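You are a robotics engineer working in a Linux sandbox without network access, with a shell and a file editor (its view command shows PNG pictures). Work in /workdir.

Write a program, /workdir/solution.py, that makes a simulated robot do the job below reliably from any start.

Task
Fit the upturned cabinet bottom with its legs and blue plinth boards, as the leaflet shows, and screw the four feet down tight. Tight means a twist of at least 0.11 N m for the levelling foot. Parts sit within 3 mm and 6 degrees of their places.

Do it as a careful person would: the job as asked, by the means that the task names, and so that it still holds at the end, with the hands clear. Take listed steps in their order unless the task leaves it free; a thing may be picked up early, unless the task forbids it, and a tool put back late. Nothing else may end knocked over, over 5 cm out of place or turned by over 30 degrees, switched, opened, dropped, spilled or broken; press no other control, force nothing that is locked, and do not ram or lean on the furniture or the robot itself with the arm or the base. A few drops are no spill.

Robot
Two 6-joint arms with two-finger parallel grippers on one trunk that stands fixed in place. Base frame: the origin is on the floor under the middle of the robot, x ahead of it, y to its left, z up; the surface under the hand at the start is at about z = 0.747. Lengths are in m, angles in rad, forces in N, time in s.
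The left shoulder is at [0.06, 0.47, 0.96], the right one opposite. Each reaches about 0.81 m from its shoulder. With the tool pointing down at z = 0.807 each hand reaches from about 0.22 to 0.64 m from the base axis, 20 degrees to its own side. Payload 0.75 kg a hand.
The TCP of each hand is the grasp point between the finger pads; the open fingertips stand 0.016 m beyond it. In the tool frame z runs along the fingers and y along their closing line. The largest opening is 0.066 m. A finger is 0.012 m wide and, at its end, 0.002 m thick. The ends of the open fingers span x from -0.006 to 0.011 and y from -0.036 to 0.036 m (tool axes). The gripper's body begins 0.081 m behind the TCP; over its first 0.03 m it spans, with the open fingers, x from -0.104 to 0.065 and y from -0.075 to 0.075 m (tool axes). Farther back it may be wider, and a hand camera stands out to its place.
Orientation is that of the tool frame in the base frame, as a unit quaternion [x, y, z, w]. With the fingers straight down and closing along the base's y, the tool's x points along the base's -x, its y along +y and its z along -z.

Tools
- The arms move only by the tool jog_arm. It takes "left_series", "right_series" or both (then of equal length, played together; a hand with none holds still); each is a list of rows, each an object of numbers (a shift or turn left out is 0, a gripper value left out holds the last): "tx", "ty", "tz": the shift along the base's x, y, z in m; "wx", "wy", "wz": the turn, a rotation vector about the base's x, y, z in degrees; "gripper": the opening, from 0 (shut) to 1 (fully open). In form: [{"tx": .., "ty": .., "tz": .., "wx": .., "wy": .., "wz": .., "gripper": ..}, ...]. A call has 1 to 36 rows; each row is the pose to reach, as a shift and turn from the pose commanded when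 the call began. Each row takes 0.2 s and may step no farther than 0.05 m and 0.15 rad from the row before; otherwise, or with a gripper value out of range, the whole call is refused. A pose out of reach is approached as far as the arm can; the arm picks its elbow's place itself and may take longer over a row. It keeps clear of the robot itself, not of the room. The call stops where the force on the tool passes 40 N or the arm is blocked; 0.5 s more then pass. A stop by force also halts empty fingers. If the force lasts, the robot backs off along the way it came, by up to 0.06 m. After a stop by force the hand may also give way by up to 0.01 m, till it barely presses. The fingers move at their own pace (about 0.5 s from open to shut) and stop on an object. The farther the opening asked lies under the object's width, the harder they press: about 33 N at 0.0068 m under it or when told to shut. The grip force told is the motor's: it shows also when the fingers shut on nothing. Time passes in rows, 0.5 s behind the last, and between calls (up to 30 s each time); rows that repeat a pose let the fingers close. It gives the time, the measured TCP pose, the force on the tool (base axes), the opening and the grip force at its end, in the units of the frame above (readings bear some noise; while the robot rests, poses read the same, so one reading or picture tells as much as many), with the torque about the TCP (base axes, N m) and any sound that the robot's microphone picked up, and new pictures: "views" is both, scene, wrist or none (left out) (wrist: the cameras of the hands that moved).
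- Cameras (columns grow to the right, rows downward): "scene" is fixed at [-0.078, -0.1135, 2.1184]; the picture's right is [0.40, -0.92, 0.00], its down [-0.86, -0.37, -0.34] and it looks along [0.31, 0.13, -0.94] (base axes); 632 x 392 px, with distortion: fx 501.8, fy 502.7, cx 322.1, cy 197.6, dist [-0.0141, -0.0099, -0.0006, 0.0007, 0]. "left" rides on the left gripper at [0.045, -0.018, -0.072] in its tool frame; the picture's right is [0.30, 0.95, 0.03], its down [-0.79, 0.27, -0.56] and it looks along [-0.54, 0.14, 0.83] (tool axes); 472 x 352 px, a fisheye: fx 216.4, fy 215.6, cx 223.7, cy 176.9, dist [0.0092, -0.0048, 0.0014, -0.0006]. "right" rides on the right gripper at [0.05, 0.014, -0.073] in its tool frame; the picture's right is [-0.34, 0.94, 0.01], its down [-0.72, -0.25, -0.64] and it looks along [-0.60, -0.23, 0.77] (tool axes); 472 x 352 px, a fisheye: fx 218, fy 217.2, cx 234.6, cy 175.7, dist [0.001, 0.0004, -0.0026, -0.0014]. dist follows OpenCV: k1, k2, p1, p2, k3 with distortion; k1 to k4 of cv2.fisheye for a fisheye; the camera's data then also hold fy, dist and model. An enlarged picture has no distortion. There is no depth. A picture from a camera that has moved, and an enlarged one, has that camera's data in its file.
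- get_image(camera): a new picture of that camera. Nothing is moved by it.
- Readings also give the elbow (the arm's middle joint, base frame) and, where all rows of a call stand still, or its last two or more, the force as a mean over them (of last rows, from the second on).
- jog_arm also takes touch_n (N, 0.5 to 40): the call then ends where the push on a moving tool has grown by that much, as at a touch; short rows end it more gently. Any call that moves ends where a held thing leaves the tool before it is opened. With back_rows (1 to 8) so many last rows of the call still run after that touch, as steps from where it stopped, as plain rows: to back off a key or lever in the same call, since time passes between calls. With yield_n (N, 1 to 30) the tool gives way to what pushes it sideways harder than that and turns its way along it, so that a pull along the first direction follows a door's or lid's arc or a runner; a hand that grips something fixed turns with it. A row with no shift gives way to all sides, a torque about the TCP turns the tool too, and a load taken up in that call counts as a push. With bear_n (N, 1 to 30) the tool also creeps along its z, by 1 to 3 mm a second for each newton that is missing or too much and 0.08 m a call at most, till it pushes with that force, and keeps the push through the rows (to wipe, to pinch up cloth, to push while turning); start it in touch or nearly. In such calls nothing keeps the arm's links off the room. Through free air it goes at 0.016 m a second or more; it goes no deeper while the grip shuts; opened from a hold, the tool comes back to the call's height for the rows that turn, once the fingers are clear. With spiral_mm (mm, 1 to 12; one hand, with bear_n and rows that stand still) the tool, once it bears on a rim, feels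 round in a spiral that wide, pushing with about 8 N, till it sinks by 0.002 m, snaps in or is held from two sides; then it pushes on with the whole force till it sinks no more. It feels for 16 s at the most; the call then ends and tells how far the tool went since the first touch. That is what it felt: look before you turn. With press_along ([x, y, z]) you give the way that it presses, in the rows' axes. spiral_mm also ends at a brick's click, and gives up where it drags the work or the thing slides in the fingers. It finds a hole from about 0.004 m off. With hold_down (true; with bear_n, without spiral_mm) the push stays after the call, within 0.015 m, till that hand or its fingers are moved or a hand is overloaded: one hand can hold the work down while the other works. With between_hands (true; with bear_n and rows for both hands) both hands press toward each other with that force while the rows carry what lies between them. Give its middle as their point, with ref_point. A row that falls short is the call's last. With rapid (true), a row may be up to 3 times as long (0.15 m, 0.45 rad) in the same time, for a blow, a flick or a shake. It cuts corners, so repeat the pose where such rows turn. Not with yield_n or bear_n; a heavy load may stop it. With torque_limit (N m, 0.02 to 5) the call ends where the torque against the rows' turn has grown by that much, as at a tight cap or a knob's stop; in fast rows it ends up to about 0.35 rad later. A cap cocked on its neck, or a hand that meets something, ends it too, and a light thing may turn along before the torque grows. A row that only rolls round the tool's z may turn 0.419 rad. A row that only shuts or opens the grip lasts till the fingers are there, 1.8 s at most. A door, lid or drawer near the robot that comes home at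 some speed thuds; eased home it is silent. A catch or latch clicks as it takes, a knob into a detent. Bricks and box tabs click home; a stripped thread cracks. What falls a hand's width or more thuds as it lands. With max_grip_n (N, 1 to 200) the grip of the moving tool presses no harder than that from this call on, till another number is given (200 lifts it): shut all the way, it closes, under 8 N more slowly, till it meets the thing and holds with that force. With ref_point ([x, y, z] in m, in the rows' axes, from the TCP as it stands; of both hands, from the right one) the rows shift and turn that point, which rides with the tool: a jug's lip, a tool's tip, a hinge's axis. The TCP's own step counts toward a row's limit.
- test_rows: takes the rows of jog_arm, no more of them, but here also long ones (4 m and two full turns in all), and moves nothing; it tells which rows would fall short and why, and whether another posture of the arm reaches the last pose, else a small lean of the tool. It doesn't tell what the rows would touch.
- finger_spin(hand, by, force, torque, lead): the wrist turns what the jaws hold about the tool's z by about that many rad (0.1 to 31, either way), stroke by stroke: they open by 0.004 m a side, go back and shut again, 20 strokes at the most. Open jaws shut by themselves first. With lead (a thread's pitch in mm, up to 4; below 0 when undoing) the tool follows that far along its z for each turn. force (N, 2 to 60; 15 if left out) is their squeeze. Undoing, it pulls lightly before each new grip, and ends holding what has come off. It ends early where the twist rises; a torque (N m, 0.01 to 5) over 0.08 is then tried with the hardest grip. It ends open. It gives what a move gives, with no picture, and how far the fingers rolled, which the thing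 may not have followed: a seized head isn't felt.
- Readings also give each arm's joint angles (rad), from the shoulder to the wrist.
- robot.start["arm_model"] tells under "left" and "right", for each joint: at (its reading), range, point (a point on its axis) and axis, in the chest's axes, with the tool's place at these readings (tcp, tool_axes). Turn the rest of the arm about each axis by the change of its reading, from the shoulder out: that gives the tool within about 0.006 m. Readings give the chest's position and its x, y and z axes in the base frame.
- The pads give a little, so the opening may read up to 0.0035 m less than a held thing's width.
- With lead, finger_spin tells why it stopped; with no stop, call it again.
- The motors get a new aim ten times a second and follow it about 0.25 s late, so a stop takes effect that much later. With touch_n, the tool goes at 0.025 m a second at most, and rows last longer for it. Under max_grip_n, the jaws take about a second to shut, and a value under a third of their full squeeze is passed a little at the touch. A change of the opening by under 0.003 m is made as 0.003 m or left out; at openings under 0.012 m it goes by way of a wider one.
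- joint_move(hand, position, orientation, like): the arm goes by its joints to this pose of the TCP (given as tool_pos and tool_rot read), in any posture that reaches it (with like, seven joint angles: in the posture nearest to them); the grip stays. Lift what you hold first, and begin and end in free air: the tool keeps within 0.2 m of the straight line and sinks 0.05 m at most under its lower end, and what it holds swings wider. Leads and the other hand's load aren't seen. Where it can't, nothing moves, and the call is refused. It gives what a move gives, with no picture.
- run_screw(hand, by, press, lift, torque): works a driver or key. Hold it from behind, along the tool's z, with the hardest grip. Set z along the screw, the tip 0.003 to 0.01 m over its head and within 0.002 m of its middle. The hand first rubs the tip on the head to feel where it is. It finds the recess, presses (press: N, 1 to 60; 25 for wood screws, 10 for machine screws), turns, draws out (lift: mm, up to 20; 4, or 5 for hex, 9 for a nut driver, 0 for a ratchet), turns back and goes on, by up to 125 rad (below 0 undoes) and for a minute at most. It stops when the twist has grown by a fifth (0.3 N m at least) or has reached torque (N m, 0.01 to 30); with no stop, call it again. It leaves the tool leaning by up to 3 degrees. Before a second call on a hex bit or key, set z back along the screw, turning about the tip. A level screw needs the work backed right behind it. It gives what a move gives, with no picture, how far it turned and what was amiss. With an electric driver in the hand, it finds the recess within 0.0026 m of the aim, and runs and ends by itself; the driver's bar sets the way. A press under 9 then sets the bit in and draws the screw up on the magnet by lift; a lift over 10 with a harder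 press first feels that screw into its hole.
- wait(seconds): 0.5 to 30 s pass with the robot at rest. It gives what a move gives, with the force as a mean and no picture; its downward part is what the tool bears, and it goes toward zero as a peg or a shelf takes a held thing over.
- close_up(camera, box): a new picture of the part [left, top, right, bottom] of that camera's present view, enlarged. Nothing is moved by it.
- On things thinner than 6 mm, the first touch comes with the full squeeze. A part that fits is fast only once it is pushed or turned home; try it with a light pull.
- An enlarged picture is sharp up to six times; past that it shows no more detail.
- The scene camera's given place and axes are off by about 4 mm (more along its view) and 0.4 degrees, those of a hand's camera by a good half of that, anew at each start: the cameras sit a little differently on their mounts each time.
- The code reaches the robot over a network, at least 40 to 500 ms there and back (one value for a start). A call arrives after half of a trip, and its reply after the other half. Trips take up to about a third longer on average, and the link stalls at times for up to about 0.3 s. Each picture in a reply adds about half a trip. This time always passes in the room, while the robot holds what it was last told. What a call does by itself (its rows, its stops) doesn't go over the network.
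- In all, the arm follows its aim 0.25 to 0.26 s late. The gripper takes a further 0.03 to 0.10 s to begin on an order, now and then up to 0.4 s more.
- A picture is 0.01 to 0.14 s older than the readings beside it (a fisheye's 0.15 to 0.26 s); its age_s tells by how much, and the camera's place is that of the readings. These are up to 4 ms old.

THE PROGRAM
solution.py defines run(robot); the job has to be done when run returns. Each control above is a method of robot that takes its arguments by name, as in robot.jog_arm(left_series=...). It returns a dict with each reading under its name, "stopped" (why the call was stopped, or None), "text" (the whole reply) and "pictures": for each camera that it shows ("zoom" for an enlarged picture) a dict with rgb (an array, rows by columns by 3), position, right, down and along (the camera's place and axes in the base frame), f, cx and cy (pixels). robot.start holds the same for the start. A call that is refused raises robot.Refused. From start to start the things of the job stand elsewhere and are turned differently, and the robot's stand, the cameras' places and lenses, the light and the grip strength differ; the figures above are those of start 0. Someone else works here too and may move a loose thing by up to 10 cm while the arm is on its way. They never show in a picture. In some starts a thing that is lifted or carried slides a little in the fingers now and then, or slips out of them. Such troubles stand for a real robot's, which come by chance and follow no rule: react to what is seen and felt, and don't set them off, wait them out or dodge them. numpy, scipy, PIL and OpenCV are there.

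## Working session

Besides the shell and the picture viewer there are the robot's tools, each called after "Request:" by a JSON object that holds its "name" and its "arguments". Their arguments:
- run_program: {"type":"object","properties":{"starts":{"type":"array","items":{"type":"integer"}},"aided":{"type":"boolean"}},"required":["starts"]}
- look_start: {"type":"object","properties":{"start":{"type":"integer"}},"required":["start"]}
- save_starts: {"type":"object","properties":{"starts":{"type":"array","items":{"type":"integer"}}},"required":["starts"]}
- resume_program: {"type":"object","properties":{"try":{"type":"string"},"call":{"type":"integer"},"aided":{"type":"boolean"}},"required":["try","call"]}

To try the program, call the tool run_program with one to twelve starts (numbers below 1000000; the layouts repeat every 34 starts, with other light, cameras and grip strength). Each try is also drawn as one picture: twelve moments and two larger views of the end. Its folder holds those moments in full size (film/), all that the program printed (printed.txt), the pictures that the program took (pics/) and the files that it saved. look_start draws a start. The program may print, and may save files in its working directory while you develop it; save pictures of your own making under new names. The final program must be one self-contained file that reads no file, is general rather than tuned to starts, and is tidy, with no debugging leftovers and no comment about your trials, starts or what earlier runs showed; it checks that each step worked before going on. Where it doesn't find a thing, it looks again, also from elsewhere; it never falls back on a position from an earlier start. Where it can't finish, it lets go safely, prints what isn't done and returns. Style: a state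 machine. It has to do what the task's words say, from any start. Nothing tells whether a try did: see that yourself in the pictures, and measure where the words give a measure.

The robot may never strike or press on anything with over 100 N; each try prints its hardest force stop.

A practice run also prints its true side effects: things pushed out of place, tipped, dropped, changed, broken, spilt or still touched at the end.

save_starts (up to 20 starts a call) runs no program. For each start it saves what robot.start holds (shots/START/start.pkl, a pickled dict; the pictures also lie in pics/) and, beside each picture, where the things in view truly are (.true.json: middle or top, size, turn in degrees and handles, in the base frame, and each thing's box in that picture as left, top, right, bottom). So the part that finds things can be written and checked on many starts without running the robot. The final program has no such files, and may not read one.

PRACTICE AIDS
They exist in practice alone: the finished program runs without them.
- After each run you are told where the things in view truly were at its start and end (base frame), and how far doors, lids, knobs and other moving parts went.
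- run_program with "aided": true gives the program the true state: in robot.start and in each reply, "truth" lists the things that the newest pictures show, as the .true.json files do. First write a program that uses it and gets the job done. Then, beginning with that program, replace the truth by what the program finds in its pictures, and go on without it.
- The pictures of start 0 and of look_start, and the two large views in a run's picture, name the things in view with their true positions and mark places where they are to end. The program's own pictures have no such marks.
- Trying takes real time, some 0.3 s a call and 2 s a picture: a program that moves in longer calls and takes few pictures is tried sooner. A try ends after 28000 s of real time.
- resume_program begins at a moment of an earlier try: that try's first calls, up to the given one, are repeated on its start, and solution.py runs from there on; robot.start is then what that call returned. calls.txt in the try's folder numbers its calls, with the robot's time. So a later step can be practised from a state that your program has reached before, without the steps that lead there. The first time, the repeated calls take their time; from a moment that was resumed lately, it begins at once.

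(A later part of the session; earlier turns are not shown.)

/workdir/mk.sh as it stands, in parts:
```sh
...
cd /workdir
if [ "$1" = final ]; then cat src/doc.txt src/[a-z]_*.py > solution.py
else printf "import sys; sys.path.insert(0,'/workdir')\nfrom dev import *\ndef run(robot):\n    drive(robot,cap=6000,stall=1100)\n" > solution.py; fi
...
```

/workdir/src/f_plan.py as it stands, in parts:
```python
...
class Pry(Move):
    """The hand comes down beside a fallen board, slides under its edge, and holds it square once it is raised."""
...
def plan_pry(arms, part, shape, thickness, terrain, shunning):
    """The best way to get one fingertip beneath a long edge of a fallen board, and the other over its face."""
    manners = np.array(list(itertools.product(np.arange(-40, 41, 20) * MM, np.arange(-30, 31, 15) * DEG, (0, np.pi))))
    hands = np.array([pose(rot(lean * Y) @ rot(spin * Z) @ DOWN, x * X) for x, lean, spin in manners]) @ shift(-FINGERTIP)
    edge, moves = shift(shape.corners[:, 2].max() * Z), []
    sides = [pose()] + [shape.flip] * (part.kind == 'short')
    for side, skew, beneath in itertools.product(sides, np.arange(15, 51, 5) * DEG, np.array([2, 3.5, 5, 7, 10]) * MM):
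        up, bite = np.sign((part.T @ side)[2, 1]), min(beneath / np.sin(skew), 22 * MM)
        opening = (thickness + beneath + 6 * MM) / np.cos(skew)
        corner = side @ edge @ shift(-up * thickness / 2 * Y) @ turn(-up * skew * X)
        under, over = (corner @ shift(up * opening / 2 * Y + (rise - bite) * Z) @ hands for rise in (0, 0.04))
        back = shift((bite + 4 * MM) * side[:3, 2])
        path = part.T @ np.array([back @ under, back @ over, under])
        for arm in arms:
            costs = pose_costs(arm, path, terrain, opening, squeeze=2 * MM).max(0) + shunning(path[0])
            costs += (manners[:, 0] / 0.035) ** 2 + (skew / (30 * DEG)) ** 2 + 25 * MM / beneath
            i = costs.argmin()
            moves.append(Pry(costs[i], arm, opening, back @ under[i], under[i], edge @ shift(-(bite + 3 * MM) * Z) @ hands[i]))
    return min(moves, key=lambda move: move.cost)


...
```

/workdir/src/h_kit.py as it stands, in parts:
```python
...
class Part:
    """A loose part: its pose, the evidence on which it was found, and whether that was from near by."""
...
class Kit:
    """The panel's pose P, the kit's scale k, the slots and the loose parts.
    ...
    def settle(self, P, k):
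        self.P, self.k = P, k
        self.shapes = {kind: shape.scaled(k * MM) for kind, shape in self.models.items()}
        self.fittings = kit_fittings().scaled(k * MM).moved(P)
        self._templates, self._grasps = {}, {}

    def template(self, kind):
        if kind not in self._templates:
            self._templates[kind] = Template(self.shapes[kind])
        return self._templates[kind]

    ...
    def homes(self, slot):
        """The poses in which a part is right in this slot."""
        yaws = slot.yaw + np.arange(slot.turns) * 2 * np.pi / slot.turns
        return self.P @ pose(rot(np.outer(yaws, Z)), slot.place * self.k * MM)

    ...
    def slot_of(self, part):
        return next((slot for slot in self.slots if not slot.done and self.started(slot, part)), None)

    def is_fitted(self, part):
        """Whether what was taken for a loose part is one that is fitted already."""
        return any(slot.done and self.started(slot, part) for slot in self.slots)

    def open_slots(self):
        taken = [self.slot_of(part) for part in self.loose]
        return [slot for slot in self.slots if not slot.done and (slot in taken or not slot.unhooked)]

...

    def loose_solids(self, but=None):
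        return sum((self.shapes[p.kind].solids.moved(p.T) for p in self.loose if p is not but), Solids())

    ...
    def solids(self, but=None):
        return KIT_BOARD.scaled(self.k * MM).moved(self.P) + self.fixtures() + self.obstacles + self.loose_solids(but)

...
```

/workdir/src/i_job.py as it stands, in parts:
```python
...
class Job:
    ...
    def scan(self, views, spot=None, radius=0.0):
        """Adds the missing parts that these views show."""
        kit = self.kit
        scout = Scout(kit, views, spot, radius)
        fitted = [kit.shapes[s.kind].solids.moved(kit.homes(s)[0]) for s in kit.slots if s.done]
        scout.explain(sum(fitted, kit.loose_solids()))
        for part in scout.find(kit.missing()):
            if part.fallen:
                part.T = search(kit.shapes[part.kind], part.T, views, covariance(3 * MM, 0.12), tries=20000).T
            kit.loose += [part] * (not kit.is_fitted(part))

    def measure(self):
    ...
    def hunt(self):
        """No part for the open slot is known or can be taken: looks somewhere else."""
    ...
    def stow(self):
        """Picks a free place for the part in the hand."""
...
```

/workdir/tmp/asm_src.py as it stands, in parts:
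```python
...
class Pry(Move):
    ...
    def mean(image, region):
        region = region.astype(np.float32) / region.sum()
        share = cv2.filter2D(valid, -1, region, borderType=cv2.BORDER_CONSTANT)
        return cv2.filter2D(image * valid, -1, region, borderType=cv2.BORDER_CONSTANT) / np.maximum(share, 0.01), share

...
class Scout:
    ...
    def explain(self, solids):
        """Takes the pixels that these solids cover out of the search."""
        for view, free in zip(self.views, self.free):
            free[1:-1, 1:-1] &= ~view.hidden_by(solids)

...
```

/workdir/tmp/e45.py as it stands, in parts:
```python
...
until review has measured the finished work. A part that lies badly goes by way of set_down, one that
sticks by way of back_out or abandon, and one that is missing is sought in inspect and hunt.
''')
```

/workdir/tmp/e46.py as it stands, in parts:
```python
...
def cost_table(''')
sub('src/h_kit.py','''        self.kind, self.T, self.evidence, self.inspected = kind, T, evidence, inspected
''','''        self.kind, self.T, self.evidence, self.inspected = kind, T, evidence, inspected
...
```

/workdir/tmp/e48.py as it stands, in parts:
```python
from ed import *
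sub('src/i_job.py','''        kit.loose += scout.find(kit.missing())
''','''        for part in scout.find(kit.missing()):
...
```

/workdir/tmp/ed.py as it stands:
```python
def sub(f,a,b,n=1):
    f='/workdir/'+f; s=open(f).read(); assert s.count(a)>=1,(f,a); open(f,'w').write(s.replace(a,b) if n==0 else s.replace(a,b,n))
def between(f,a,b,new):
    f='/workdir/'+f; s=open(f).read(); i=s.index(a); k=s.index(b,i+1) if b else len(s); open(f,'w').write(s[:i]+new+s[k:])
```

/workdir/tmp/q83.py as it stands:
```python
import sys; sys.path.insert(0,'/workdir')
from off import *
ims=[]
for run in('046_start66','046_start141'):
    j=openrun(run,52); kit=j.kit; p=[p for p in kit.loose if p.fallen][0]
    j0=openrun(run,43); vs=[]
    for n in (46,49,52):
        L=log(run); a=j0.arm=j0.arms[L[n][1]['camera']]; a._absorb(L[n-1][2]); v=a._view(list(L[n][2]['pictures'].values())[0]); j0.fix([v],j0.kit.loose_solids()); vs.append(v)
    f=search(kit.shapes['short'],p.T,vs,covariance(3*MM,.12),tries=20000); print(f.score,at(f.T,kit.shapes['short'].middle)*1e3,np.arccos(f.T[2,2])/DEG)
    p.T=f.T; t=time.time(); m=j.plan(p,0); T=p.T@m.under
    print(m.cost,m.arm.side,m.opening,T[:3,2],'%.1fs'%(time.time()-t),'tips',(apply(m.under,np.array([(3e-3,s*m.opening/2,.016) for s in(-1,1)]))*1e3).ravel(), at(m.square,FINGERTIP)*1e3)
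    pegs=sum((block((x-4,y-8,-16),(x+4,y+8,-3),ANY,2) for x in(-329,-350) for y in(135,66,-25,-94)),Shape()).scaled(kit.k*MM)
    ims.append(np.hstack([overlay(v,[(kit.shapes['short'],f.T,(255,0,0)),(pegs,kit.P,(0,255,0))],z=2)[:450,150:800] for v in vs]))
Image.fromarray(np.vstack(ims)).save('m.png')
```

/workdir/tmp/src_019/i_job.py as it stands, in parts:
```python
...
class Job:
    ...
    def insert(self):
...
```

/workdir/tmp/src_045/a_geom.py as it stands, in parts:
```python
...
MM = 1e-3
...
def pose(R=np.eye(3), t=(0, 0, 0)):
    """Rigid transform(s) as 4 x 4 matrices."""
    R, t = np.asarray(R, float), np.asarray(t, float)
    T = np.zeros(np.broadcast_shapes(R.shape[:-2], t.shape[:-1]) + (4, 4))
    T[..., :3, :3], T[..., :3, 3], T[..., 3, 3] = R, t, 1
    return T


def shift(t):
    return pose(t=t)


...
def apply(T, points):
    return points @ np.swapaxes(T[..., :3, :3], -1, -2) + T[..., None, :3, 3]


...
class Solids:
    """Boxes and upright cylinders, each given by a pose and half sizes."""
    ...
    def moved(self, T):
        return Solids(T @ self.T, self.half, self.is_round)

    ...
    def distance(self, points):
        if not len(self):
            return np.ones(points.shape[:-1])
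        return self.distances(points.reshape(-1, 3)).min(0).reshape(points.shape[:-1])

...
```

Request:
{"name": "run_program", "arguments": {"starts": [66,141,19,21], "aided": true}}

```text
start 66: the program ran to its end; ended at 362 s after 174 calls; force stops 0; side effects: none; picture: runs/048_start66/film.png
truly, at the start (base frame, m): leg socket middle [0.31, 0.284, 0.776], turned 79.0 degrees; square leg middle [0.288, -0.044, 0.794], turned 85.0 degrees; leg socket middle [0.3, 0.203, 0.776], turned 90.0 degrees; square leg middle [0.559, 0.128, 0.792], turned -102.0 degrees; leg socket middle [0.315, 0.119, 0.776], turned -3.0 degrees; square leg middle [0.419, -0.056, 0.794], turned 85.0 degrees; leg socket middle [0.291, 0.023, 0.776], turned 88.0 degrees; square leg middle [0.561, 0.023, 0.792], turned -82.0 degrees; long plinth board middle [0.416, 0.353, 0.792], turned -12.0 degrees; short plinth board middle [0.31, -0.186, 0.792], turned -6.0 degrees; long plinth board middle [0.472, 0.488, 0.792], turned 164.0 degrees; short plinth board middle [0.476, -0.178, 0.792], turned 177.0 degrees; levelling foot middle [0.282, -0.116, 0.775], turned 99.0 degrees; levelling foot middle [0.347, -0.122, 0.775], turned -16.0 degrees; levelling foot middle [0.413, -0.128, 0.775], turned 57.0 degrees; levelling foot middle [0.41, -0.226, 0.771], turned 173.0 degrees
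truly, at the end (base frame, m): leg socket middle [0.31, 0.284, 0.776], turned 79.0 degrees; square leg middle [0.289, -0.044, 0.794], turned 85.0 degrees; leg socket middle [0.3, 0.203, 0.776], turned 90.0 degrees; square leg middle [0.56, 0.129, 0.792], turned -102.0 degrees; leg socket middle [0.315, 0.119, 0.776], turned -3.0 degrees; square leg middle [0.42, -0.056, 0.794], turned 85.0 degrees; leg socket middle [0.292, 0.024, 0.776], turned 88.0 degrees; square leg middle [0.561, 0.023, 0.792], turned -82.0 degrees; long plinth board middle [0.416, 0.353, 0.792], turned -12.0 degrees; short plinth board middle [0.238, -0.124, 0.792], turned 85.0 degrees; long plinth board middle [0.472, 0.489, 0.792], turned 164.0 degrees; short plinth board middle [0.476, -0.177, 0.792], turned 177.0 degrees; levelling foot middle [0.281, -0.114, 0.775], turned 100.0 degrees; levelling foot middle [0.348, -0.12, 0.775], turned -20.0 degrees; levelling foot middle [0.414, -0.126, 0.775], turned 57.0 degrees; levelling foot middle [0.412, -0.227, 0.771], turned 174.0 degrees
held 1 [327.0 -175.0 825.0] t129; [476.0 -178.0 792.0] t0
held 2 [333.0 -186.0 816.0] t26; [476.0 -177.0 792.0] t0
held 3 [339.0 -153.0 829.0] t25; [476.0 -177.0 792.0] t0
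held 4 [339.0 -142.0 836.0] t5; [476.0 -177.0 792.0] t0
up 4 [238.0 -124.0 792.0] t0; [476.0 -177.0 792.0] t0
0 done; reviews 0 real 479

start 141: the program ran to its end; ended at 382 s after 172 calls; force stops 0; side effects: none; picture: runs/048_start141/film.png
truly, at the start (base frame, m): leg socket middle [0.288, 0.23, 0.786], turned 34.0 degrees; square leg middle [0.338, -0.079, 0.804], turned 95.0 degrees; leg socket middle [0.31, 0.152, 0.786], turned -84.0 degrees; square leg middle [0.402, -0.074, 0.804], turned 1.0 degrees; leg socket middle [0.311, 0.093, 0.786], turned -81.0 degrees; square leg middle [0.585, -0.125, 0.802], turned -17.0 degrees; leg socket middle [0.333, 0.024, 0.786], turned -24.0 degrees; square leg middle [0.53, -0.063, 0.804], turned 7.0 degrees; long plinth board middle [0.398, 0.331, 0.802], turned 7.0 degrees; short plinth board middle [0.383, -0.212, 0.802], turned -175.0 degrees; long plinth board middle [0.403, 0.495, 0.802], turned 9.0 degrees; short plinth board middle [0.54, -0.199, 0.802], turned -175.0 degrees; levelling foot middle [0.344, -0.149, 0.784], turned 83.0 degrees; levelling foot middle [0.408, -0.143, 0.784], turned -166.0 degrees; levelling foot middle [0.472, -0.138, 0.784], turned 125.0 degrees; levelling foot middle [0.535, -0.133, 0.784], turned -111.0 degrees
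truly, at the end (base frame, m): leg socket middle [0.288, 0.23, 0.786], turned 34.0 degrees; square leg middle [0.338, -0.079, 0.804], turned 95.0 degrees; leg socket middle [0.31, 0.152, 0.786], turned -84.0 degrees; square leg middle [0.402, -0.074, 0.804], turned 1.0 degrees; leg socket middle [0.311, 0.093, 0.786], turned -81.0 degrees; square leg middle [0.585, -0.125, 0.802], turned -17.0 degrees; leg socket middle [0.333, 0.024, 0.786], turned -24.0 degrees; square leg middle [0.53, -0.063, 0.804], turned 7.0 degrees; long plinth board middle [0.398, 0.331, 0.802], turned 7.0 degrees; short plinth board middle [0.291, -0.011, 0.802], turned -85.0 degrees; long plinth board middle [0.403, 0.495, 0.802], turned 9.0 degrees; short plinth board middle [0.54, -0.198, 0.802], turned -175.0 degrees; levelling foot middle [0.343, -0.148, 0.784], turned 81.0 degrees; levelling foot middle [0.408, -0.142, 0.784], turned -165.0 degrees; levelling foot middle [0.472, -0.138, 0.784], turned 126.0 degrees; levelling foot middle [0.536, -0.133, 0.784], turned -111.0 degrees
held 1 [390.0 -199.0 830.0] t140; [540.0 -199.0 802.0] t0
held 2 [397.0 -204.0 827.0] t139; [540.0 -199.0 802.0] t0
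held 3 [396.0 -206.0 828.0] t138; [540.0 -198.0 802.0] t0
held 4 [401.0 -205.0 826.0] t138; [540.0 -198.0 802.0] t0
up 4 [291.0 -11.0 802.0] t180; [540.0 -198.0 802.0] t0
0 done; reviews 0 real 471

start 19: the program ran to its end; ended at 282 s after 119 calls; force stops 0; side effects: none; picture: runs/048_start19/film.png
truly, at the start (base frame, m): leg socket middle [0.311, 0.409, 0.777], turned 156.0 degrees; square leg middle [0.292, -0.008, 0.796], turned 99.0 degrees; leg socket middle [0.255, 0.222, 0.778], turned 97.0 degrees; square leg middle [0.356, 0.0, 0.796], turned 97.0 degrees; leg socket middle [0.417, 0.382, 0.777], turned 25.0 degrees; square leg middle [0.42, 0.008, 0.796], turned 3.0 degrees; leg socket middle [0.274, 0.071, 0.778], turned 97.0 degrees; square leg middle [0.539, 0.063, 0.794], turned 18.0 degrees; long plinth board middle [0.362, 0.576, 0.794], turned -4.0 degrees; short plinth board middle [0.343, -0.138, 0.794], turned -173.0 degrees; long plinth board middle [0.334, 0.481, 0.794], turned 7.0 degrees; short plinth board middle [0.499, -0.119, 0.794], turned -173.0 degrees; levelling foot middle [0.301, -0.077, 0.776], turned 161.0 degrees; levelling foot middle [0.365, -0.069, 0.776], turned 78.0 degrees; levelling foot middle [0.428, -0.061, 0.776], turned 42.0 degrees; levelling foot middle [0.578, -0.144, 0.772], turned -6.0 degrees
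truly, at the end (base frame, m): leg socket middle [0.318, 0.358, 0.776], turned -121.0 degrees; square leg middle [0.292, -0.008, 0.796], turned 99.0 degrees; leg socket middle [0.255, 0.222, 0.778], turned 97.0 degrees; square leg middle [0.356, 0.0, 0.796], turned 97.0 degrees; leg socket middle [0.417, 0.382, 0.777], turned 25.0 degrees; square leg middle [0.42, 0.008, 0.796], turned 3.0 degrees; leg socket middle [0.274, 0.071, 0.778], turned 97.0 degrees; square leg middle [0.539, 0.063, 0.794], turned 18.0 degrees; long plinth board middle [0.362, 0.576, 0.794], turned -4.0 degrees; short plinth board middle [0.343, -0.138, 0.794], turned -173.0 degrees; long plinth board middle [0.303, 0.26, 0.795], turned -84.0 degrees; short plinth board middle [0.499, -0.119, 0.794], turned -173.0 degrees; levelling foot middle [0.301, -0.077, 0.776], turned 161.0 degrees; levelling foot middle [0.365, -0.069, 0.776], turned 78.0 degrees; levelling foot middle [0.428, -0.061, 0.776], turned 42.0 degrees; levelling foot middle [0.578, -0.144, 0.772], turned -6.0 degrees
held 1 [362.0 576.0 794.0] t0; [329.0 478.0 833.0] t45
held 2 [362.0 576.0 794.0] t0; [328.0 512.0 828.0] t41
up 2 [362.0 576.0 794.0] t0; [303.0 260.0 795.0] t4
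0 done; reviews 0 real 379

start 21: the program ran to its end; ended at 275 s after 134 calls; force stops 0; side effects: none; picture: runs/048_start21/film.png
truly, at the start (base frame, m): leg socket middle [0.313, 0.537, 0.766], turned -155.0 degrees; square leg middle [0.302, -0.035, 0.796], turned 93.0 degrees; leg socket middle [0.283, 0.194, 0.779], turned 99.0 degrees; square leg middle [0.536, -0.089, 0.794], turned 46.0 degrees; leg socket middle [0.286, 0.131, 0.779], turned 80.0 degrees; square leg middle [0.424, -0.029, 0.796], turned 93.0 degrees; leg socket middle [0.29, 0.042, 0.779], turned 93.0 degrees; square leg middle [0.546, -0.004, 0.794], turned 133.0 degrees; long plinth board middle [0.394, 0.338, 0.794], turned 2.0 degrees; short plinth board middle [0.34, -0.163, 0.794], turned -177.0 degrees; long plinth board middle [0.387, 0.409, 0.794], turned 4.0 degrees; short plinth board middle [0.49, -0.155, 0.794], turned -177.0 degrees; levelling foot middle [0.305, -0.101, 0.777], turned -146.0 degrees; levelling foot middle [0.366, -0.098, 0.777], turned -20.0 degrees; levelling foot middle [0.427, -0.095, 0.777], turned -86.0 degrees; levelling foot middle [0.453, -0.224, 0.762], turned 133.0 degrees
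truly, at the end (base frame, m): leg socket middle [0.313, 0.537, 0.766], turned -155.0 degrees; square leg middle [0.302, -0.035, 0.796], turned 93.0 degrees; leg socket middle [0.282, 0.227, 0.779], turned 85.0 degrees; square leg middle [0.536, -0.089, 0.794], turned 46.0 degrees; leg socket middle [0.286, 0.131, 0.779], turned 80.0 degrees; square leg middle [0.424, -0.029, 0.796], turned 93.0 degrees; leg socket middle [0.29, 0.042, 0.779], turned 93.0 degrees; square leg middle [0.546, -0.004, 0.794], turned 133.0 degrees; long plinth board middle [0.373, 0.156, 0.808], turned -87.0 degrees; short plinth board middle [0.34, -0.162, 0.794], turned -177.0 degrees; long plinth board middle [0.386, 0.426, 0.781], turned 3.0 degrees; short plinth board middle [0.49, -0.155, 0.794], turned -177.0 degrees; levelling foot middle [0.305, -0.101, 0.777], turned -146.0 degrees; levelling foot middle [0.366, -0.098, 0.777], turned -20.0 degrees; levelling foot middle [0.427, -0.095, 0.777], turned -86.0 degrees; levelling foot middle [0.453, -0.224, 0.762], turned 133.0 degrees
up 1 [373.0 156.0 808.0] t0; [386.0 426.0 781.0] t33
up 2 [373.0 156.0 808.0] t0; [386.0 426.0 781.0] t33
1 done; reviews 0 real 357
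```

```bash
cd /workdir; for d in runs/048*; do echo == $d; sed -n '/DROPPED/,$p' $d/trace.txt | grep -v "see \|hover\|^CHOOSE\|TRUTH\|^INSP\|^PRY\|press" | cut -c1-130 | head -40; done
```

```text
== runs/048_start141
    DROPPED [392.0 -197.0 785.0] t102; [540.0 -199.0 802.0] t0
    found {'short': 1} short 7.6 (391,-195,787) t78
APPROACH #51 t=134 real=177 right short board right cost 5.9 final False lean 39/39 at [391.9 -195.4 786.8]
    grip 0.0 -> 20.0 F [-3.1 -2.7 4.8] [0.6 20.2 -2.2 0.5 0.3 -0.3]
    grip 0.0 -> 10.8 F [2.0 0.0 -3.5] [-1.7 19.2 31.1 -0.1 0.1 0.1]
STOW #63 t=167 real=214 
    grip 50.0 -> 49.6 F [-6.6 -2.1 2.0] 
    DROPPED [400.0 -200.0 785.0] t90; [540.0 -199.0 802.0] t0
    found {'short': 1} short 7.3 (399,-198,786) t87
APPROACH #75 t=189 real=249 right short board right cost 7.3 final False lean 40/40 at [399.7 -198.5 787.3]
    grip 0.0 -> 26.4 F [-2.5 -5.0 5.3] [0.1 17.9 -0.4 0.0 0.3 -0.3]
     !! #85 stopped in row 4 (right hand): the held thing left the tool; the commanded pose is now the measured one
    grip 0.0 -> 12.4 F [-2.0 -0.3 6.7] [-0.3 23.4 15.2 1.1 0.3 -0.5]
STOW #87 t=221 real=298 
    grip 50.0 -> 49.6 F [-0.6 -0.2 3.4] 
    DROPPED [400.0 -202.0 785.0] t90; [540.0 -199.0 802.0] t0
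    found {'short': 1} short 8.8 (398,-199,785) t89
APPROACH #99 t=243 real=327 right short board right cost 7.5 final False lean 40/40 at [399.5 -200.0 787.1]
    grip 0.0 -> 23.2 F [-1.4 0.0 5.9] [-0.9 20.9 0.7 0.5 0.3 -0.7]
     !! #110 stopped in row 4 (right hand): the held thing left the tool; the commanded pose is now the measured one
    grip 0.0 -> 11.6 F [-1.0 0.3 5.1] [-0.4 24.1 15.6 1.5 0.3 -1.4]
STOW #112 t=276 real=366 
    grip 50.0 -> 49.6 F [-5.2 -2.0 1.8] 
    DROPPED [403.0 -201.0 785.0] t90; [540.0 -198.0 802.0] t0
    found {'short': 1} short 8.3 (403,-198,783) t89
APPROACH #124 t=299 real=395 right short board right cost 8.2 final False lean 41/41 at [402.0 -199.5 786.4]
    grip 0.0 -> 24.0 F [-3.4 -4.1 3.7] [0.2 13.0 -0.7 0.1 0.2 -0.8]
     !! #134 stopped in row 5 (right hand): the held thing left the tool; the commanded pose is now the measured one
    grip 0.0 -> 13.6 F [-0.3 -0.3 2.8] [-0.8 16.9 13.5 0.7 0.4 -0.9]
STOW #136 t=331 real=425 
CARRY #136 t=331 real=426 
SET_DOWN #142 t=344 real=440 
RELEASE #145 t=349 real=447 
    grip 20.6 -> 20.8 F [-2.5 -5.7 -0.9] 
APPROACH #148 t=354 real=452 right short board left cost 0.6 final True lean 16/15 at [290.1 -9.8 802.2]
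GRASP #157 t=381 real=470 
    UP [291.0 -11.0 802.0] t180; [540.0 -198.0 802.0] t0
== runs/048_start19
    DROPPED [362.0 576.0 794.0] t0; [329.0 458.0 801.0] t90
    found {'long': 1} long 5.3 (331,456,801) t90
APPROACH #54 t=157 real=209 near long board left cost 7.4 final False lean 45/45 at [331.3 456.6 802.0]
    grip 0.0 -> 25.7 F [2.8 -3.2 0.2] [-0.9 18.8 1.0 -0.2 -0.2 0.2]
    grip 0.0 -> 11.2 F [1.1 0.4 -2.7] [-4.5 20.8 34.8 0.0 0.8 -0.2]
STOW #66 t=189 real=259 
    grip 50.0 -> 50.2 F [0.8 -1.5 1.4] 
    DROPPED [362.0 576.0 794.0] t0; [320.0 491.0 801.0] t90
    found {'long': 1} long 5.2 (323,490,804) t92
APPROACH #79 t=217 real=298 near long board left cost 8.4 final False lean 40/40 at [322.0 489.7 802.4]
    grip 0.0 -> 26.4 F [1.5 -2.8 0.1] [2.1 17.9 1.8 0.1 0.1 -0.3]
    grip 0.0 -> 11.2 F [-2.8 2.5 -3.2] [1.7 17.8 36.3 -0.2 -0.1 0.3]
STOW #92 t=250 real=340 
CARRY #92 t=250 real=341 
SET_DOWN #97 t=260 real=353 
RELEASE #101 t=268 real=364 
    grip 20.7 -> 21.1 F [4.5 -2.9 -2.1] 
APPROACH #104 t=273 real=371 near long board left cost -1.0 final True lean 0/0 at [303.9 258.4 795.9]
GRASP #110 t=281 real=377 
    UP [362.0 576.0 794.0] t0; [303.0 260.0 795.0] t4
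== runs/048_start21
    DROPPED [393.0 344.0 781.0] t32; [387.0 409.0 794.0] t0
    found {'long': 1} long 5.4 (394,345,778) t30
APPROACH #54 t=149 real=200 near long board left cost 6.0 final True lean 30/8 at [394.2 345.4 778.9]
GRASP #60 t=168 real=218 
    grip 0.0 -> 10.3 F [-2.3 -0.7 8.2] [0.7 -0.3 -0.3 -0.3 -0.0 0.3]
LIFT #63 t=172 real=226 
CARRY #64 t=173 real=230 
ENTER #69 t=183 real=248 
    opening [-0.0 -0.0 -0.0 0.0 0.0 0.0] pinch -0.0
SEAT #81 t=196 real=268 
RELEASE #88 t=205 real=285 
    grip 20.1 -> 20.4 F [-0.7 1.0 0.1] 
VERIFY #91 t=210 real=294 
    misfit [-1.0 1.7 0.8 0.3 0.3 0.2] True
APPROACH #94 t=211 real=297 far left socket left cost 0.0 final True lean 0/0 at [284.8 194.6 774.9]
APPROACH #97 t=217 real=303 far left socket left cost -1.0 final True lean 1/0 at [285.5 194.1 777.1]
APPROACH #100 t=225 real=311 far left socket left cost -0.9 final True lean 6/0 at [279.6 222.3 788.1]
GRASP #106 t=236 real=320 
    UP [373.0 156.0 808.0] t0; [386.0 426.0 781.0] t33
    grip 0.0 -> 30.4 F [1.1 -2.0 6.3] [0.2 0.5 -0.8 0.1 0.3 0.5]
LIFT #108 t=240 real=325 
CARRY #109 t=241 real=327 
    grip 50.0 -> 50.4 F [1.1 0.2 0.0] 
    DROPPED [373.0 156.0 808.0] t0; [386.0 426.0 781.0] t33
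    found {'socket': 1} socket 6.0 (283,226,774) t0
APPROACH #121 t=260 real=346 far left socket left cost 0.0 final True lean 0/0 at [283.6 226.6 774.2]
GRASP #128 t=274 real=355 
    UP [373.0 156.0 808.0] t0; [386.0 426.0 781.0] t33
== runs/048_start66
    DROPPED [329.0 -180.0 782.0] t83; [476.0 -178.0 792.0] t0
    found {'short': 1} short 7.6 (331,-177,785) t72
APPROACH #52 t=131 real=206 right short board right cost 9.8 final False lean 56/56 at [332.5 -177.7 786.2]
    grip 0.0 -> 27.0 F [-2.0 -3.6 4.4] [9.6 16.5 3.3 0.1 0.2 -0.3]
    grip 0.0 -> 11.0 F [5.0 0.4 -4.9] [7.4 15.9 37.5 -0.3 0.1 -0.0]
STOW #65 t=162 real=248 
    grip 50.0 -> 50.0 F [-3.4 -3.3 2.8] 
    DROPPED [333.0 -185.0 781.0] t81; [476.0 -177.0 792.0] t0
    found {'short': 1} short 8.1 (335,-183,780) t75
APPROACH #77 t=184 real=286 right short board right cost 6.4 final False lean 24/24 at [335.7 -184.0 783.3]
    grip 0.0 -> 24.3 F [1.8 1.6 0.7] [-7.0 -17.0 -3.3 0.0 0.5 0.3]
    grip 0.0 -> 11.8 F [-0.3 -1.2 -2.7] [-8.7 -17.9 27.5 -0.9 0.6 -0.1]
STOW #90 t=218 real=329 
    grip 50.0 -> 50.0 F [-5.2 -5.8 0.0] 
    DROPPED [340.0 -159.0 786.0] t67; [476.0 -177.0 792.0] t0
    found {'short': 1} short 7.0 (341,-156,788) t75
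APPROACH #102 t=237 real=357 right short board right cost 7.1 final False lean 27/27 at [342.3 -157.1 789.0]
    grip 0.0 -> 21.3 F [4.1 5.3 0.0] [-5.5 -18.2 -6.1 0.5 -0.3 0.1]
    grip 0.0 -> 11.0 F [-0.1 -1.1 -3.2] [-6.5 -16.6 26.6 0.5 -0.2 0.2]
STOW #114 t=268 real=386 
    grip 50.0 -> 50.0 F [-4.8 -5.0 1.3] 
    DROPPED [340.0 -148.0 787.0] t39; [476.0 -177.0 792.0] t0
    found {'short': 1} short 5.0 (342,-146,790) t36
APPROACH #126 t=290 real=410 right short board right cost 3.9 final False lean 3/3 at [342.5 -146.2 791.8]
    grip 0.0 -> 21.5 F [3.1 4.9 -0.7] [-0.5 -14.6 -16.9 -0.0 -0.3 0.3]
    grip 0.0 -> 11.0 F [-1.2 -2.7 -3.5] [-1.2 -14.6 18.5 -0.2 -0.0 0.2]
STOW #138 t=318 real=440 
CARRY #138 t=318 real=441 
SET_DOWN #143 t=326 real=450 
RELEASE #146 t=331 real=455 
    grip 20.9 -> 21.0 F [-1.2 -0.7 -1.5] 
APPROACH #149 t=335 real=459 right short board left cost -0.2 final True lean 15/15 at [241.3 -121.5 796.2]
GRASP #159 t=362 real=478 
    UP [238.0 -124.0 792.0] t0; [476.0 -177.0 792.0] t0
```

```bash
cd /workdir/tmp; grep -n "def distance" -A10 ../src/a_geom.py; python - <<'E'
from ed import *
between('src/h_kit.py','    def is_fitted(','    def open_slots(','')
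sub('src/h_kit.py','''    def loose_solids(self''','''    def fitted_solids(self):
        return sum((self.shapes[s.kind].solids.moved(self.homes(s)[0]) for s in self.slots if s.done), Solids())

    def is_fitted(self, part):
        """Whether what was taken for a loose part lies within the parts that are fitted."""
        return (self.fitted_solids().distance(apply(part.T, self.template(part.kind).core)) < 2 * MM).mean() > 0.6

    def loose_solids(self''')
sub('src/i_job.py','''        fitted = [kit.shapes[s.kind].solids.moved(kit.homes(s)[0]) for s in kit.slots if s.done]
        scout.explain(sum(fitted, kit.loose_solids()))
''','''        scout.explain(kit.fitted_solids() + kit.loose_solids())
''')
sub('src/i_job.py','''            kit.loose += [part] * (not kit.is_fitted(part))
''','''            if not kit.is_fitted(part):
                kit.loose.append(part)
''')
sub('src/doc.txt','''sticks by way of back_out or abandon, and one that is missing is sought in inspect and hunt.
''','''sticks by way of back_out or abandon, and a fallen board by way of pry and stow. One that is missing is
sought in inspect and hunt.
''')
E
cat > q85.py <<'E'
import sys; sys.path.insert(0,'/workdir')
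from off import *
kit=Kit(); kit.settle(pose(),.96); rng=np.random.default_rng(0)
for s in kit.slots:
    T=kit.homes(s)[0]; f=lambda sd:np.mean([kit.is_fitted(Part(s.kind,shift(rng.normal(size=3)*sd)@T,5,True)) for _ in range(200)])
    a=f(.005); s.done=True; print(s.name,a,f(.003),end=' | ')
for s in kit.slots[8:]:
    s.done=False; T=kit.homes(s)[0]; print('re',np.mean([kit.is_fitted(Part(s.kind,shift(rng.normal(size=3)*.005)@T,5,True)) for _ in range(200)]),end=' '); s.done=True
E
python q85.py; cd ..; echo; ./mk.sh final; awk 'length>124{print FILENAME": "FNR": "length}' src/*.py
```

```text
141:    def distances(self, points):
142-        """Signed distance of every point from every solid."""
143-        p = apply(inv(self.T), points)
144-        d = abs(p) - self.half[:, None]
145-        r = self.is_round
146-        d[r, :, 0] = np.hypot(p[r, :, 0], p[r, :, 1]) - self.half[r, :1]
147-        d[r, :, 1] = -1
148-        return norm(np.maximum(d, 0)) + np.minimum(d.max(-1), 0)
149-
150:    def distance(self, points):
151-        if not len(self):
152-            return np.ones(points.shape[:-1])
153-        return self.distances(points.reshape(-1, 3)).min(0).reshape(points.shape[:-1])
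154-
155-    def hide(self, eye, points):
156-        """Which of the points lie behind a solid, as seen from the eye."""
157-        if not len(self):
158-            return np.zeros(len(points), bool)
159-        back = inv(self.T)
160-        e = apply(back, eye[None])
far left socket 0.0 0.855 | far right socket 0.0 0.81 | near left socket 0.0 0.82 | near right socket 0.0 0.85 | far left leg 0.0 1.0 | far right leg 0.0 1.0 | near left leg 0.0 1.0 | near right leg 0.0 1.0 | far long board 0.0 0.945 | near long board 0.0 0.95 | left short board 0.0 0.965 | right short board 0.0 0.99 | far left foot 0.045 0.895 | far right foot 0.045 0.91 | near left foot 0.065 0.89 | near right foot 0.035 0.895 | re 0.0 re 0.0 re 0.0 re 0.0 re 0.045 re 0.035 re 0.045 re 0.05 
undefined x in top
undefined y in top
unknown attrs {'joint_move'}
never used set() lines 2652 longest 128
  2665  16954 134058 solution.py
src/f_plan.py: 181: 126
src/f_plan.py: 208: 127
src/f_plan.py: 233: 128
src/g_find.py: 242: 125
src/i_job.py: 779: 125
```

```bash
cd /workdir/tmp; sed -n '181p;208p;233p' ../src/f_plan.py; sed -n 242p ../src/g_find.py; sed -n 779p ../src/i_job.py; python - <<'E'
from ed import *
sub('src/h_kit.py','''        return (self.fitted_solids().distance(apply(part.T, self.template(part.kind).core)) < 2 * MM).mean() > 0.6
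''','''        within = self.fitted_solids().distance(apply(part.T, self.template(part.kind).core)) < 2 * MM
        return within.mean() > 0.6 and not self.slot_of(part)
''')
sub('src/f_plan.py','''            moves.append(Pry(costs[i], arm, opening, back @ under[i], under[i], edge @ shift(-(bite + 3 * MM) * Z) @ hands[i]))
''','''            square = edge @ shift(-(bite + 3 * MM) * Z) @ hands[i]
            moves.append(Pry(costs[i], arm, opening, back @ under[i], under[i], square))
''')
E
python q83.py | tail -2; cd ..; ./mk.sh final; cp -r src tmp/src_049; cp solution.py tmp/solution_049.py
```

```text
    for arm, grasp in itertools.product(arms, grasps.poses[(grasps.poses[:, 0, 1] > 0.999) & (grasps.poses[:, 2, 2] < -0.5)]):
            moves.append(Pry(costs[i], arm, opening, back @ under[i], under[i], edge @ shift(-(bite + 3 * MM) * Z) @ hands[i]))
    order = np.argsort(norm(poses[:, :2, 3] - [0.33, 0]) + np.random.default_rng(0).uniform(0, 0.25, len(poses)) + 0.05 * costs)
            steps = self.rng.normal(size=(24, len(poses), 6)) * scatter * size * (self.rng.random((24, len(poses), 6)) < 0.6)
        count = max(6, 3 + stroke_lengths(arm, helix(FULL_TURN), self.kit.terrain(self.part), self.grasps.width + 9 * MM)[3])
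0.8194829504263519 [ 398.07 -264.44  769.7 ] 71.38108251529972
9.724548082028896 right 0.0352092924140845 [ 0.03 -0.36 -0.93] 0.3s tips [  0.   -11.82  36.62   0.    10.82  63.59] [ 0.    0.   58.26]
undefined x in top
undefined y in top
unknown attrs {'joint_move'}
never used set() lines 2654 longest 128
  2667  16963 134135 solution.py
```

Request:
{"name": "run_program", "arguments": {"starts": [146,147,148,149,150,151]}}

```text
start 146: the program ran to its end; ended at 3219 s after 1717 calls; force stops 0; side effects: none; picture: runs/049_start146/film.png
truly, at the start (base frame, m): leg socket middle [0.426, 0.485, 0.762], turned -175.0 degrees; square leg middle [0.35, -0.075, 0.791], turned 90.0 degrees; leg socket middle [0.353, 0.195, 0.774], turned 154.0 degrees; square leg middle [0.631, 0.075, 0.776], turned 90.0 degrees; leg socket middle [0.341, 0.074, 0.774], turned 108.0 degrees; square leg middle [0.447, -0.067, 0.798], turned 26.0 degrees; leg socket middle [0.342, 0.002, 0.774], turned 90.0 degrees; square leg middle [0.602, 0.131, 0.789], turned 6.0 degrees; long plinth board middle [0.452, 0.307, 0.789], turned -4.0 degrees; short plinth board middle [0.383, -0.204, 0.789], turned -180.0 degrees; long plinth board middle [0.444, 0.395, 0.789], turned -2.0 degrees; short plinth board middle [0.533, -0.204, 0.789], turned -180.0 degrees; levelling foot middle [0.351, -0.142, 0.772], turned -171.0 degrees; levelling foot middle [0.412, -0.141, 0.772], turned 157.0 degrees; levelling foot middle [0.473, -0.141, 0.772], turned 103.0 degrees; levelling foot middle [0.621, -0.152, 0.758], turned -51.0 degrees
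truly, at the end (base frame, m): leg socket middle [0.51, 0.042, 0.778], turned 90.0 degrees; square leg middle [0.511, 0.181, 0.807], turned 180.0 degrees; leg socket middle [0.44, 0.181, 0.778], turned 89.0 degrees; square leg middle [0.439, 0.042, 0.807], turned -1.0 degrees; leg socket middle [0.51, 0.181, 0.778], turned 90.0 degrees; square leg middle [0.44, 0.181, 0.807], turned 180.0 degrees; leg socket middle [0.439, 0.042, 0.778], turned 90.0 degrees; square leg middle [0.51, 0.042, 0.807], turned 0.0 degrees; long plinth board middle [0.43, 0.112, 0.803], turned -90.0 degrees; short plinth board middle [0.477, 0.215, 0.803], turned 0.0 degrees; long plinth board middle [0.52, 0.112, 0.803], turned 90.0 degrees; short plinth board middle [0.477, 0.007, 0.803], turned -179.0 degrees; levelling foot middle [0.511, 0.181, 0.838], turned 87.0 degrees; levelling foot middle [0.44, 0.181, 0.838], turned -179.0 degrees; levelling foot middle [0.511, 0.042, 0.838], turned 16.0 degrees; levelling foot middle [0.439, 0.042, 0.838], turned -142.0 degrees
Not done: right short board

start 147: the program ran to its end; ended at 2644 s after 1477 calls; force stops 0; side effects: none; picture: runs/049_start147/film.png
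truly, at the start (base frame, m): leg socket middle [0.371, 0.2, 0.77], turned 84.0 degrees; square leg middle [0.596, -0.156, 0.785], turned 8.0 degrees; leg socket middle [0.603, -0.195, 0.769], turned -97.0 degrees; square leg middle [0.406, -0.073, 0.785], turned 4.0 degrees; leg socket middle [0.359, 0.062, 0.77], turned 92.0 degrees; square leg middle [0.615, -0.095, 0.785], turned 122.0 degrees; leg socket middle [0.349, -0.024, 0.77], turned 73.0 degrees; square leg middle [0.61, -0.032, 0.785], turned 122.0 degrees; long plinth board middle [0.488, 0.27, 0.785], turned -6.0 degrees; short plinth board middle [0.37, -0.241, 0.785], turned 174.0 degrees; long plinth board middle [0.532, 0.401, 0.785], turned 164.0 degrees; short plinth board middle [0.525, -0.256, 0.785], turned 174.0 degrees; levelling foot middle [0.343, -0.173, 0.768], turned 7.0 degrees; levelling foot middle [0.312, -0.293, 0.753], turned 138.0 degrees; levelling foot middle [0.469, -0.185, 0.768], turned -76.0 degrees; levelling foot middle [0.364, 0.125, 0.764], turned -113.0 degrees
truly, at the end (base frame, m): leg socket middle [0.541, 0.143, 0.774], turned 84.0 degrees; square leg middle [0.469, 0.15, 0.804], turned 84.0 degrees; leg socket middle [0.454, 0.007, 0.774], turned -97.0 degrees; square leg middle [0.542, 0.143, 0.804], turned 84.0 degrees; leg socket middle [0.527, 0.0, 0.774], turned 84.0 degrees; square leg middle [0.527, 0.0, 0.804], turned 174.0 degrees; leg socket middle [0.469, 0.15, 0.774], turned 84.0 degrees; square leg middle [0.454, 0.007, 0.804], turned 173.0 degrees; long plinth board middle [0.544, 0.07, 0.8], turned 84.0 degrees; short plinth board middle [0.486, -0.032, 0.8], turned -6.0 degrees; long plinth board middle [0.453, 0.079, 0.8], turned -96.0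 degrees; short plinth board middle [0.51, 0.182, 0.8], turned -6.0 degrees; levelling foot middle [0.47, 0.15, 0.837], turned -21.0 degrees; levelling foot middle [0.454, 0.007, 0.836], turned -76.0 degrees; levelling foot middle [0.527, 0.0, 0.836], turned -179.0 degrees; levelling foot middle [0.542, 0.143, 0.836], turned 134.0 degrees
All parts are fitted and the feet are tight.

start 148: the program ran to its end; ended at 2778 s after 1427 calls; force stops 0; side effects: none; picture: runs/049_start148/film.png
truly, at the start (base frame, m): leg socket middle [0.327, 0.276, 0.776], turned 96.0 degrees; square leg middle [0.318, -0.043, 0.793], turned 86.0 degrees; leg socket middle [0.323, 0.205, 0.776], turned -91.0 degrees; square leg middle [0.573, -0.006, 0.791], turned 146.0 degrees; leg socket middle [0.317, 0.113, 0.776], turned 87.0 degrees; square leg middle [0.445, -0.049, 0.793], turned 90.0 degrees; leg socket middle [0.313, 0.023, 0.776], turned 102.0 degrees; square leg middle [0.58, 0.085, 0.791], turned 170.0 degrees; long plinth board middle [0.418, 0.336, 0.791], turned -7.0 degrees; short plinth board middle [0.345, -0.18, 0.791], turned 177.0 degrees; long plinth board middle [0.461, 0.469, 0.791], turned -136.0 degrees; short plinth board middle [0.488, -0.212, 0.791], turned 170.0 degrees; levelling foot middle [0.314, -0.113, 0.774], turned -13.0 degrees; levelling foot middle [0.378, -0.116, 0.774], turned -49.0 degrees; levelling foot middle [0.363, -0.23, 0.758], turned -20.0 degrees; levelling foot middle [0.442, -0.12, 0.774], turned -171.0 degrees
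truly, at the end (base frame, m): leg socket middle [0.416, 0.077, 0.78], turned 87.0 degrees; square leg middle [0.499, 0.218, 0.81], turned 176.0 degrees; leg socket middle [0.49, 0.073, 0.78], turned -94.0 degrees; square leg middle [0.416, 0.078, 0.81], turned 177.0 degrees; leg socket middle [0.499, 0.218, 0.78], turned 86.0 degrees; square leg middle [0.425, 0.223, 0.81], turned -3.0 degrees; leg socket middle [0.425, 0.223, 0.78], turned 87.0 degrees; square leg middle [0.49, 0.073, 0.81], turned 176.0 degrees; long plinth board middle [0.412, 0.151, 0.806], turned -93.0 degrees; short plinth board middle [0.451, 0.04, 0.806], turned -3.0 degrees; long plinth board middle [0.503, 0.145, 0.806], turned 86.0 degrees; short plinth board middle [0.465, 0.257, 0.806], turned 176.0 degrees; levelling foot middle [0.499, 0.218, 0.843], turned -42.0 degrees; levelling foot middle [0.49, 0.073, 0.843], turned -129.0 degrees; levelling foot middle [0.416, 0.078, 0.843], turned -60.0 degrees; levelling foot middle [0.425, 0.223, 0.843], turned -34.0 degrees
All parts are fitted and the feet are tight.

start 149: the program ran to its end; ended at 2658 s after 1449 calls; force stops 0; side effects: none; picture: runs/049_start149/film.png
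truly, at the start (base frame, m): leg socket middle [0.37, 0.167, 0.78], turned -116.0 degrees; square leg middle [0.332, -0.131, 0.797], turned 81.0 degrees; leg socket middle [0.355, 0.083, 0.78], turned -91.0 degrees; square leg middle [0.394, -0.14, 0.797], turned 81.0 degrees; leg socket middle [0.344, 0.007, 0.78], turned 91.0 degrees; square leg middle [0.576, -0.123, 0.795], turned 142.0 degrees; leg socket middle [0.315, -0.079, 0.779], turned -153.0 degrees; square leg middle [0.517, -0.159, 0.797], turned 81.0 degrees; long plinth board middle [0.482, 0.221, 0.795], turned -8.0 degrees; short plinth board middle [0.345, -0.266, 0.795], turned 171.0 degrees; long plinth board middle [0.574, 0.37, 0.795], turned -136.0 degrees; short plinth board middle [0.496, -0.29, 0.795], turned 171.0 degrees; levelling foot middle [0.439, -0.251, 0.775], turned -9.0 degrees; levelling foot middle [0.337, -0.327, 0.763], turned -148.0 degrees; levelling foot middle [0.596, -0.246, 0.763], turned -159.0 degrees; levelling foot middle [0.507, -0.227, 0.778], turned 24.0 degrees
truly, at the end (base frame, m): leg socket middle [0.441, -0.028, 0.783], turned 80.0 degrees; square leg middle [0.535, 0.101, 0.813], turned 171.0 degrees; square leg middle [0.512, -0.039, 0.813], turned -100.0 degrees; leg socket middle [0.535, 0.101, 0.783], turned 81.0 degrees; square leg middle [0.441, -0.028, 0.813], turned 170.0 degrees; leg socket middle [0.512, -0.039, 0.783], turned -100.0 degrees; square leg middle [0.464, 0.112, 0.813], turned 81.0 degrees; long plinth board middle [0.444, 0.044, 0.809], turned -99.0 degrees; short plinth board middle [0.471, -0.067, 0.809], turned 171.0 degrees; long plinth board middle [0.533, 0.03, 0.809], turned 81.0 degrees; short plinth board middle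 [0.504, 0.142, 0.809], turned -9.0 degrees; levelling foot middle [0.441, -0.028, 0.845], turned -172.0 degrees; levelling foot middle [0.512, -0.039, 0.845], turned 141.0 degrees; levelling foot middle [0.464, 0.112, 0.845], turned -71.0 degrees; levelling foot middle [0.535, 0.101, 0.845], turned 143.0 degrees
All parts are fitted and the feet are tight.

start 150: the program ran to its end; ended at 2486 s after 1308 calls; force stops 0; side effects: none; picture: runs/049_start150/film.png
truly, at the start (base frame, m): leg socket middle [0.305, 0.173, 0.777], turned 89.0 degrees; square leg middle [0.31, -0.14, 0.795], turned 89.0 degrees; leg socket middle [0.303, 0.109, 0.777], turned 89.0 degrees; square leg middle [0.628, -0.207, 0.759], turned -9.0 degrees; leg socket middle [0.303, 0.019, 0.777], turned -96.0 degrees; square leg middle [0.575, 0.102, 0.793], turned -100.0 degrees; leg socket middle [0.298, -0.04, 0.777], turned 89.0 degrees; square leg middle [0.573, -0.121, 0.793], turned -72.0 degrees; long plinth board middle [0.4, 0.241, 0.793], turned 0.0 degrees; short plinth board middle [0.342, -0.279, 0.793], turned 179.0 degrees; long plinth board middle [0.444, 0.408, 0.793], turned -105.0 degrees; short plinth board middle [0.502, -0.281, 0.793], turned 179.0 degrees; levelling foot middle [0.309, -0.211, 0.775], turned 40.0 degrees; levelling foot middle [0.374, -0.212, 0.775], turned 164.0 degrees; levelling foot middle [0.466, -0.318, 0.771], turned -121.0 degrees; levelling foot middle [0.504, -0.214, 0.775], turned 64.0 degrees
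truly, at the end (base frame, m): leg socket middle [0.407, -0.018, 0.781], turned 88.0 degrees; square leg middle [0.41, 0.131, 0.811], turned -92.0 degrees; leg socket middle [0.41, 0.131, 0.781], turned 88.0 degrees; square leg middle [0.407, -0.018, 0.811], turned -92.0 degrees; leg socket middle [0.485, 0.129, 0.781], turned -91.0 degrees; square leg middle [0.485, 0.129, 0.811], turned -91.0 degrees; leg socket middle [0.482, -0.019, 0.781], turned 88.0 degrees; square leg middle [0.482, -0.019, 0.811], turned -2.0 degrees; long plinth board middle [0.493, 0.055, 0.807], turned 88.0 degrees; short plinth board middle [0.443, -0.055, 0.807], turned 179.0 degrees; long plinth board middle [0.4, 0.057, 0.808], turned -92.0 degrees; short plinth board middle [0.449, 0.167, 0.807], turned -1.0 degrees; levelling foot middle [0.41, 0.131, 0.845], turned -46.0 degrees; levelling foot middle [0.485, 0.129, 0.845], turned 55.0 degrees; levelling foot middle [0.407, -0.018, 0.845], turned 57.0 degrees; levelling foot middle [0.482, -0.019, 0.845], turned -148.0 degrees
truly, parts that move: grinder pad turns from 0 (shut) to 360 (open) degrees: 0 at the start, 0 to 0 on the way, 0 at the end
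All parts are fitted and the feet are tight.

start 151: the program ran to its end; ended at 3444 s after 1291 calls; force stops 0; side effects: none; picture: runs/049_start151/film.png
truly, at the start (base frame, m): leg socket middle [0.301, 0.12, 0.786], turned 86.0 degrees; square leg middle [0.29, -0.18, 0.803], turned -95.0 degrees; leg socket middle [0.296, 0.047, 0.786], turned -108.0 degrees; square leg middle [0.349, -0.149, 0.801], turned 177.0 degrees; leg socket middle [0.291, -0.027, 0.786], turned 86.0 degrees; square leg middle [0.579, -0.146, 0.789], turned 86.0 degrees; leg socket middle [0.29, -0.091, 0.786], turned 92.0 degrees; square leg middle [0.531, -0.235, 0.801], turned 15.0 degrees; long plinth board middle [0.429, 0.189, 0.801], turned -10.0 degrees; short plinth board middle [0.313, -0.314, 0.801], turned 176.0 degrees; long plinth board middle [0.409, 0.429, 0.778], turned 26.0 degrees; short plinth board middle [0.466, -0.325, 0.801], turned 176.0 degrees; levelling foot middle [0.418, -0.373, 0.769], turned 92.0 degrees; levelling foot middle [0.31, -0.37, 0.769], turned 158.0 degrees; levelling foot middle [0.409, -0.256, 0.784], turned -123.0 degrees; levelling foot middle [0.472, -0.26, 0.784], turned -58.0 degrees
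truly, at the end (base frame, m): leg socket middle [0.399, 0.075, 0.79], turned 86.0 degrees; square leg middle [0.399, 0.075, 0.819], turned 86.0 degrees; leg socket middle [0.471, 0.07, 0.79], turned -94.0 degrees; square leg middle [0.471, 0.069, 0.819], turned 86.0 degrees; leg socket middle [0.461, -0.072, 0.79], turned 86.0 degrees; square leg middle [0.568, -0.171, 0.774], turned -9.0 degrees; leg socket middle [0.389, -0.067, 0.79], turned 86.0 degrees; square leg middle [0.461, -0.072, 0.819], turned 86.0 degrees; long plinth board middle [0.429, 0.189, 0.801], turned -10.0 degrees; short plinth board middle [0.313, -0.314, 0.801], turned 176.0 degrees; long plinth board middle [0.409, 0.43, 0.778], turned 26.0 degrees; short plinth board middle [0.466, -0.325, 0.801], turned 176.0 degrees; levelling foot middle [0.418, -0.373, 0.769], turned 92.0 degrees; levelling foot middle [0.31, -0.37, 0.769], turned 158.0 degrees; levelling foot middle [0.409, -0.256, 0.784], turned -123.0 degrees; levelling foot middle [0.472, -0.26, 0.784], turned -58.0 degrees
Not done: near right leg, far long board, near long board, left short board, right short board, far left foot, far right foot, near left foot, near right foot
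```

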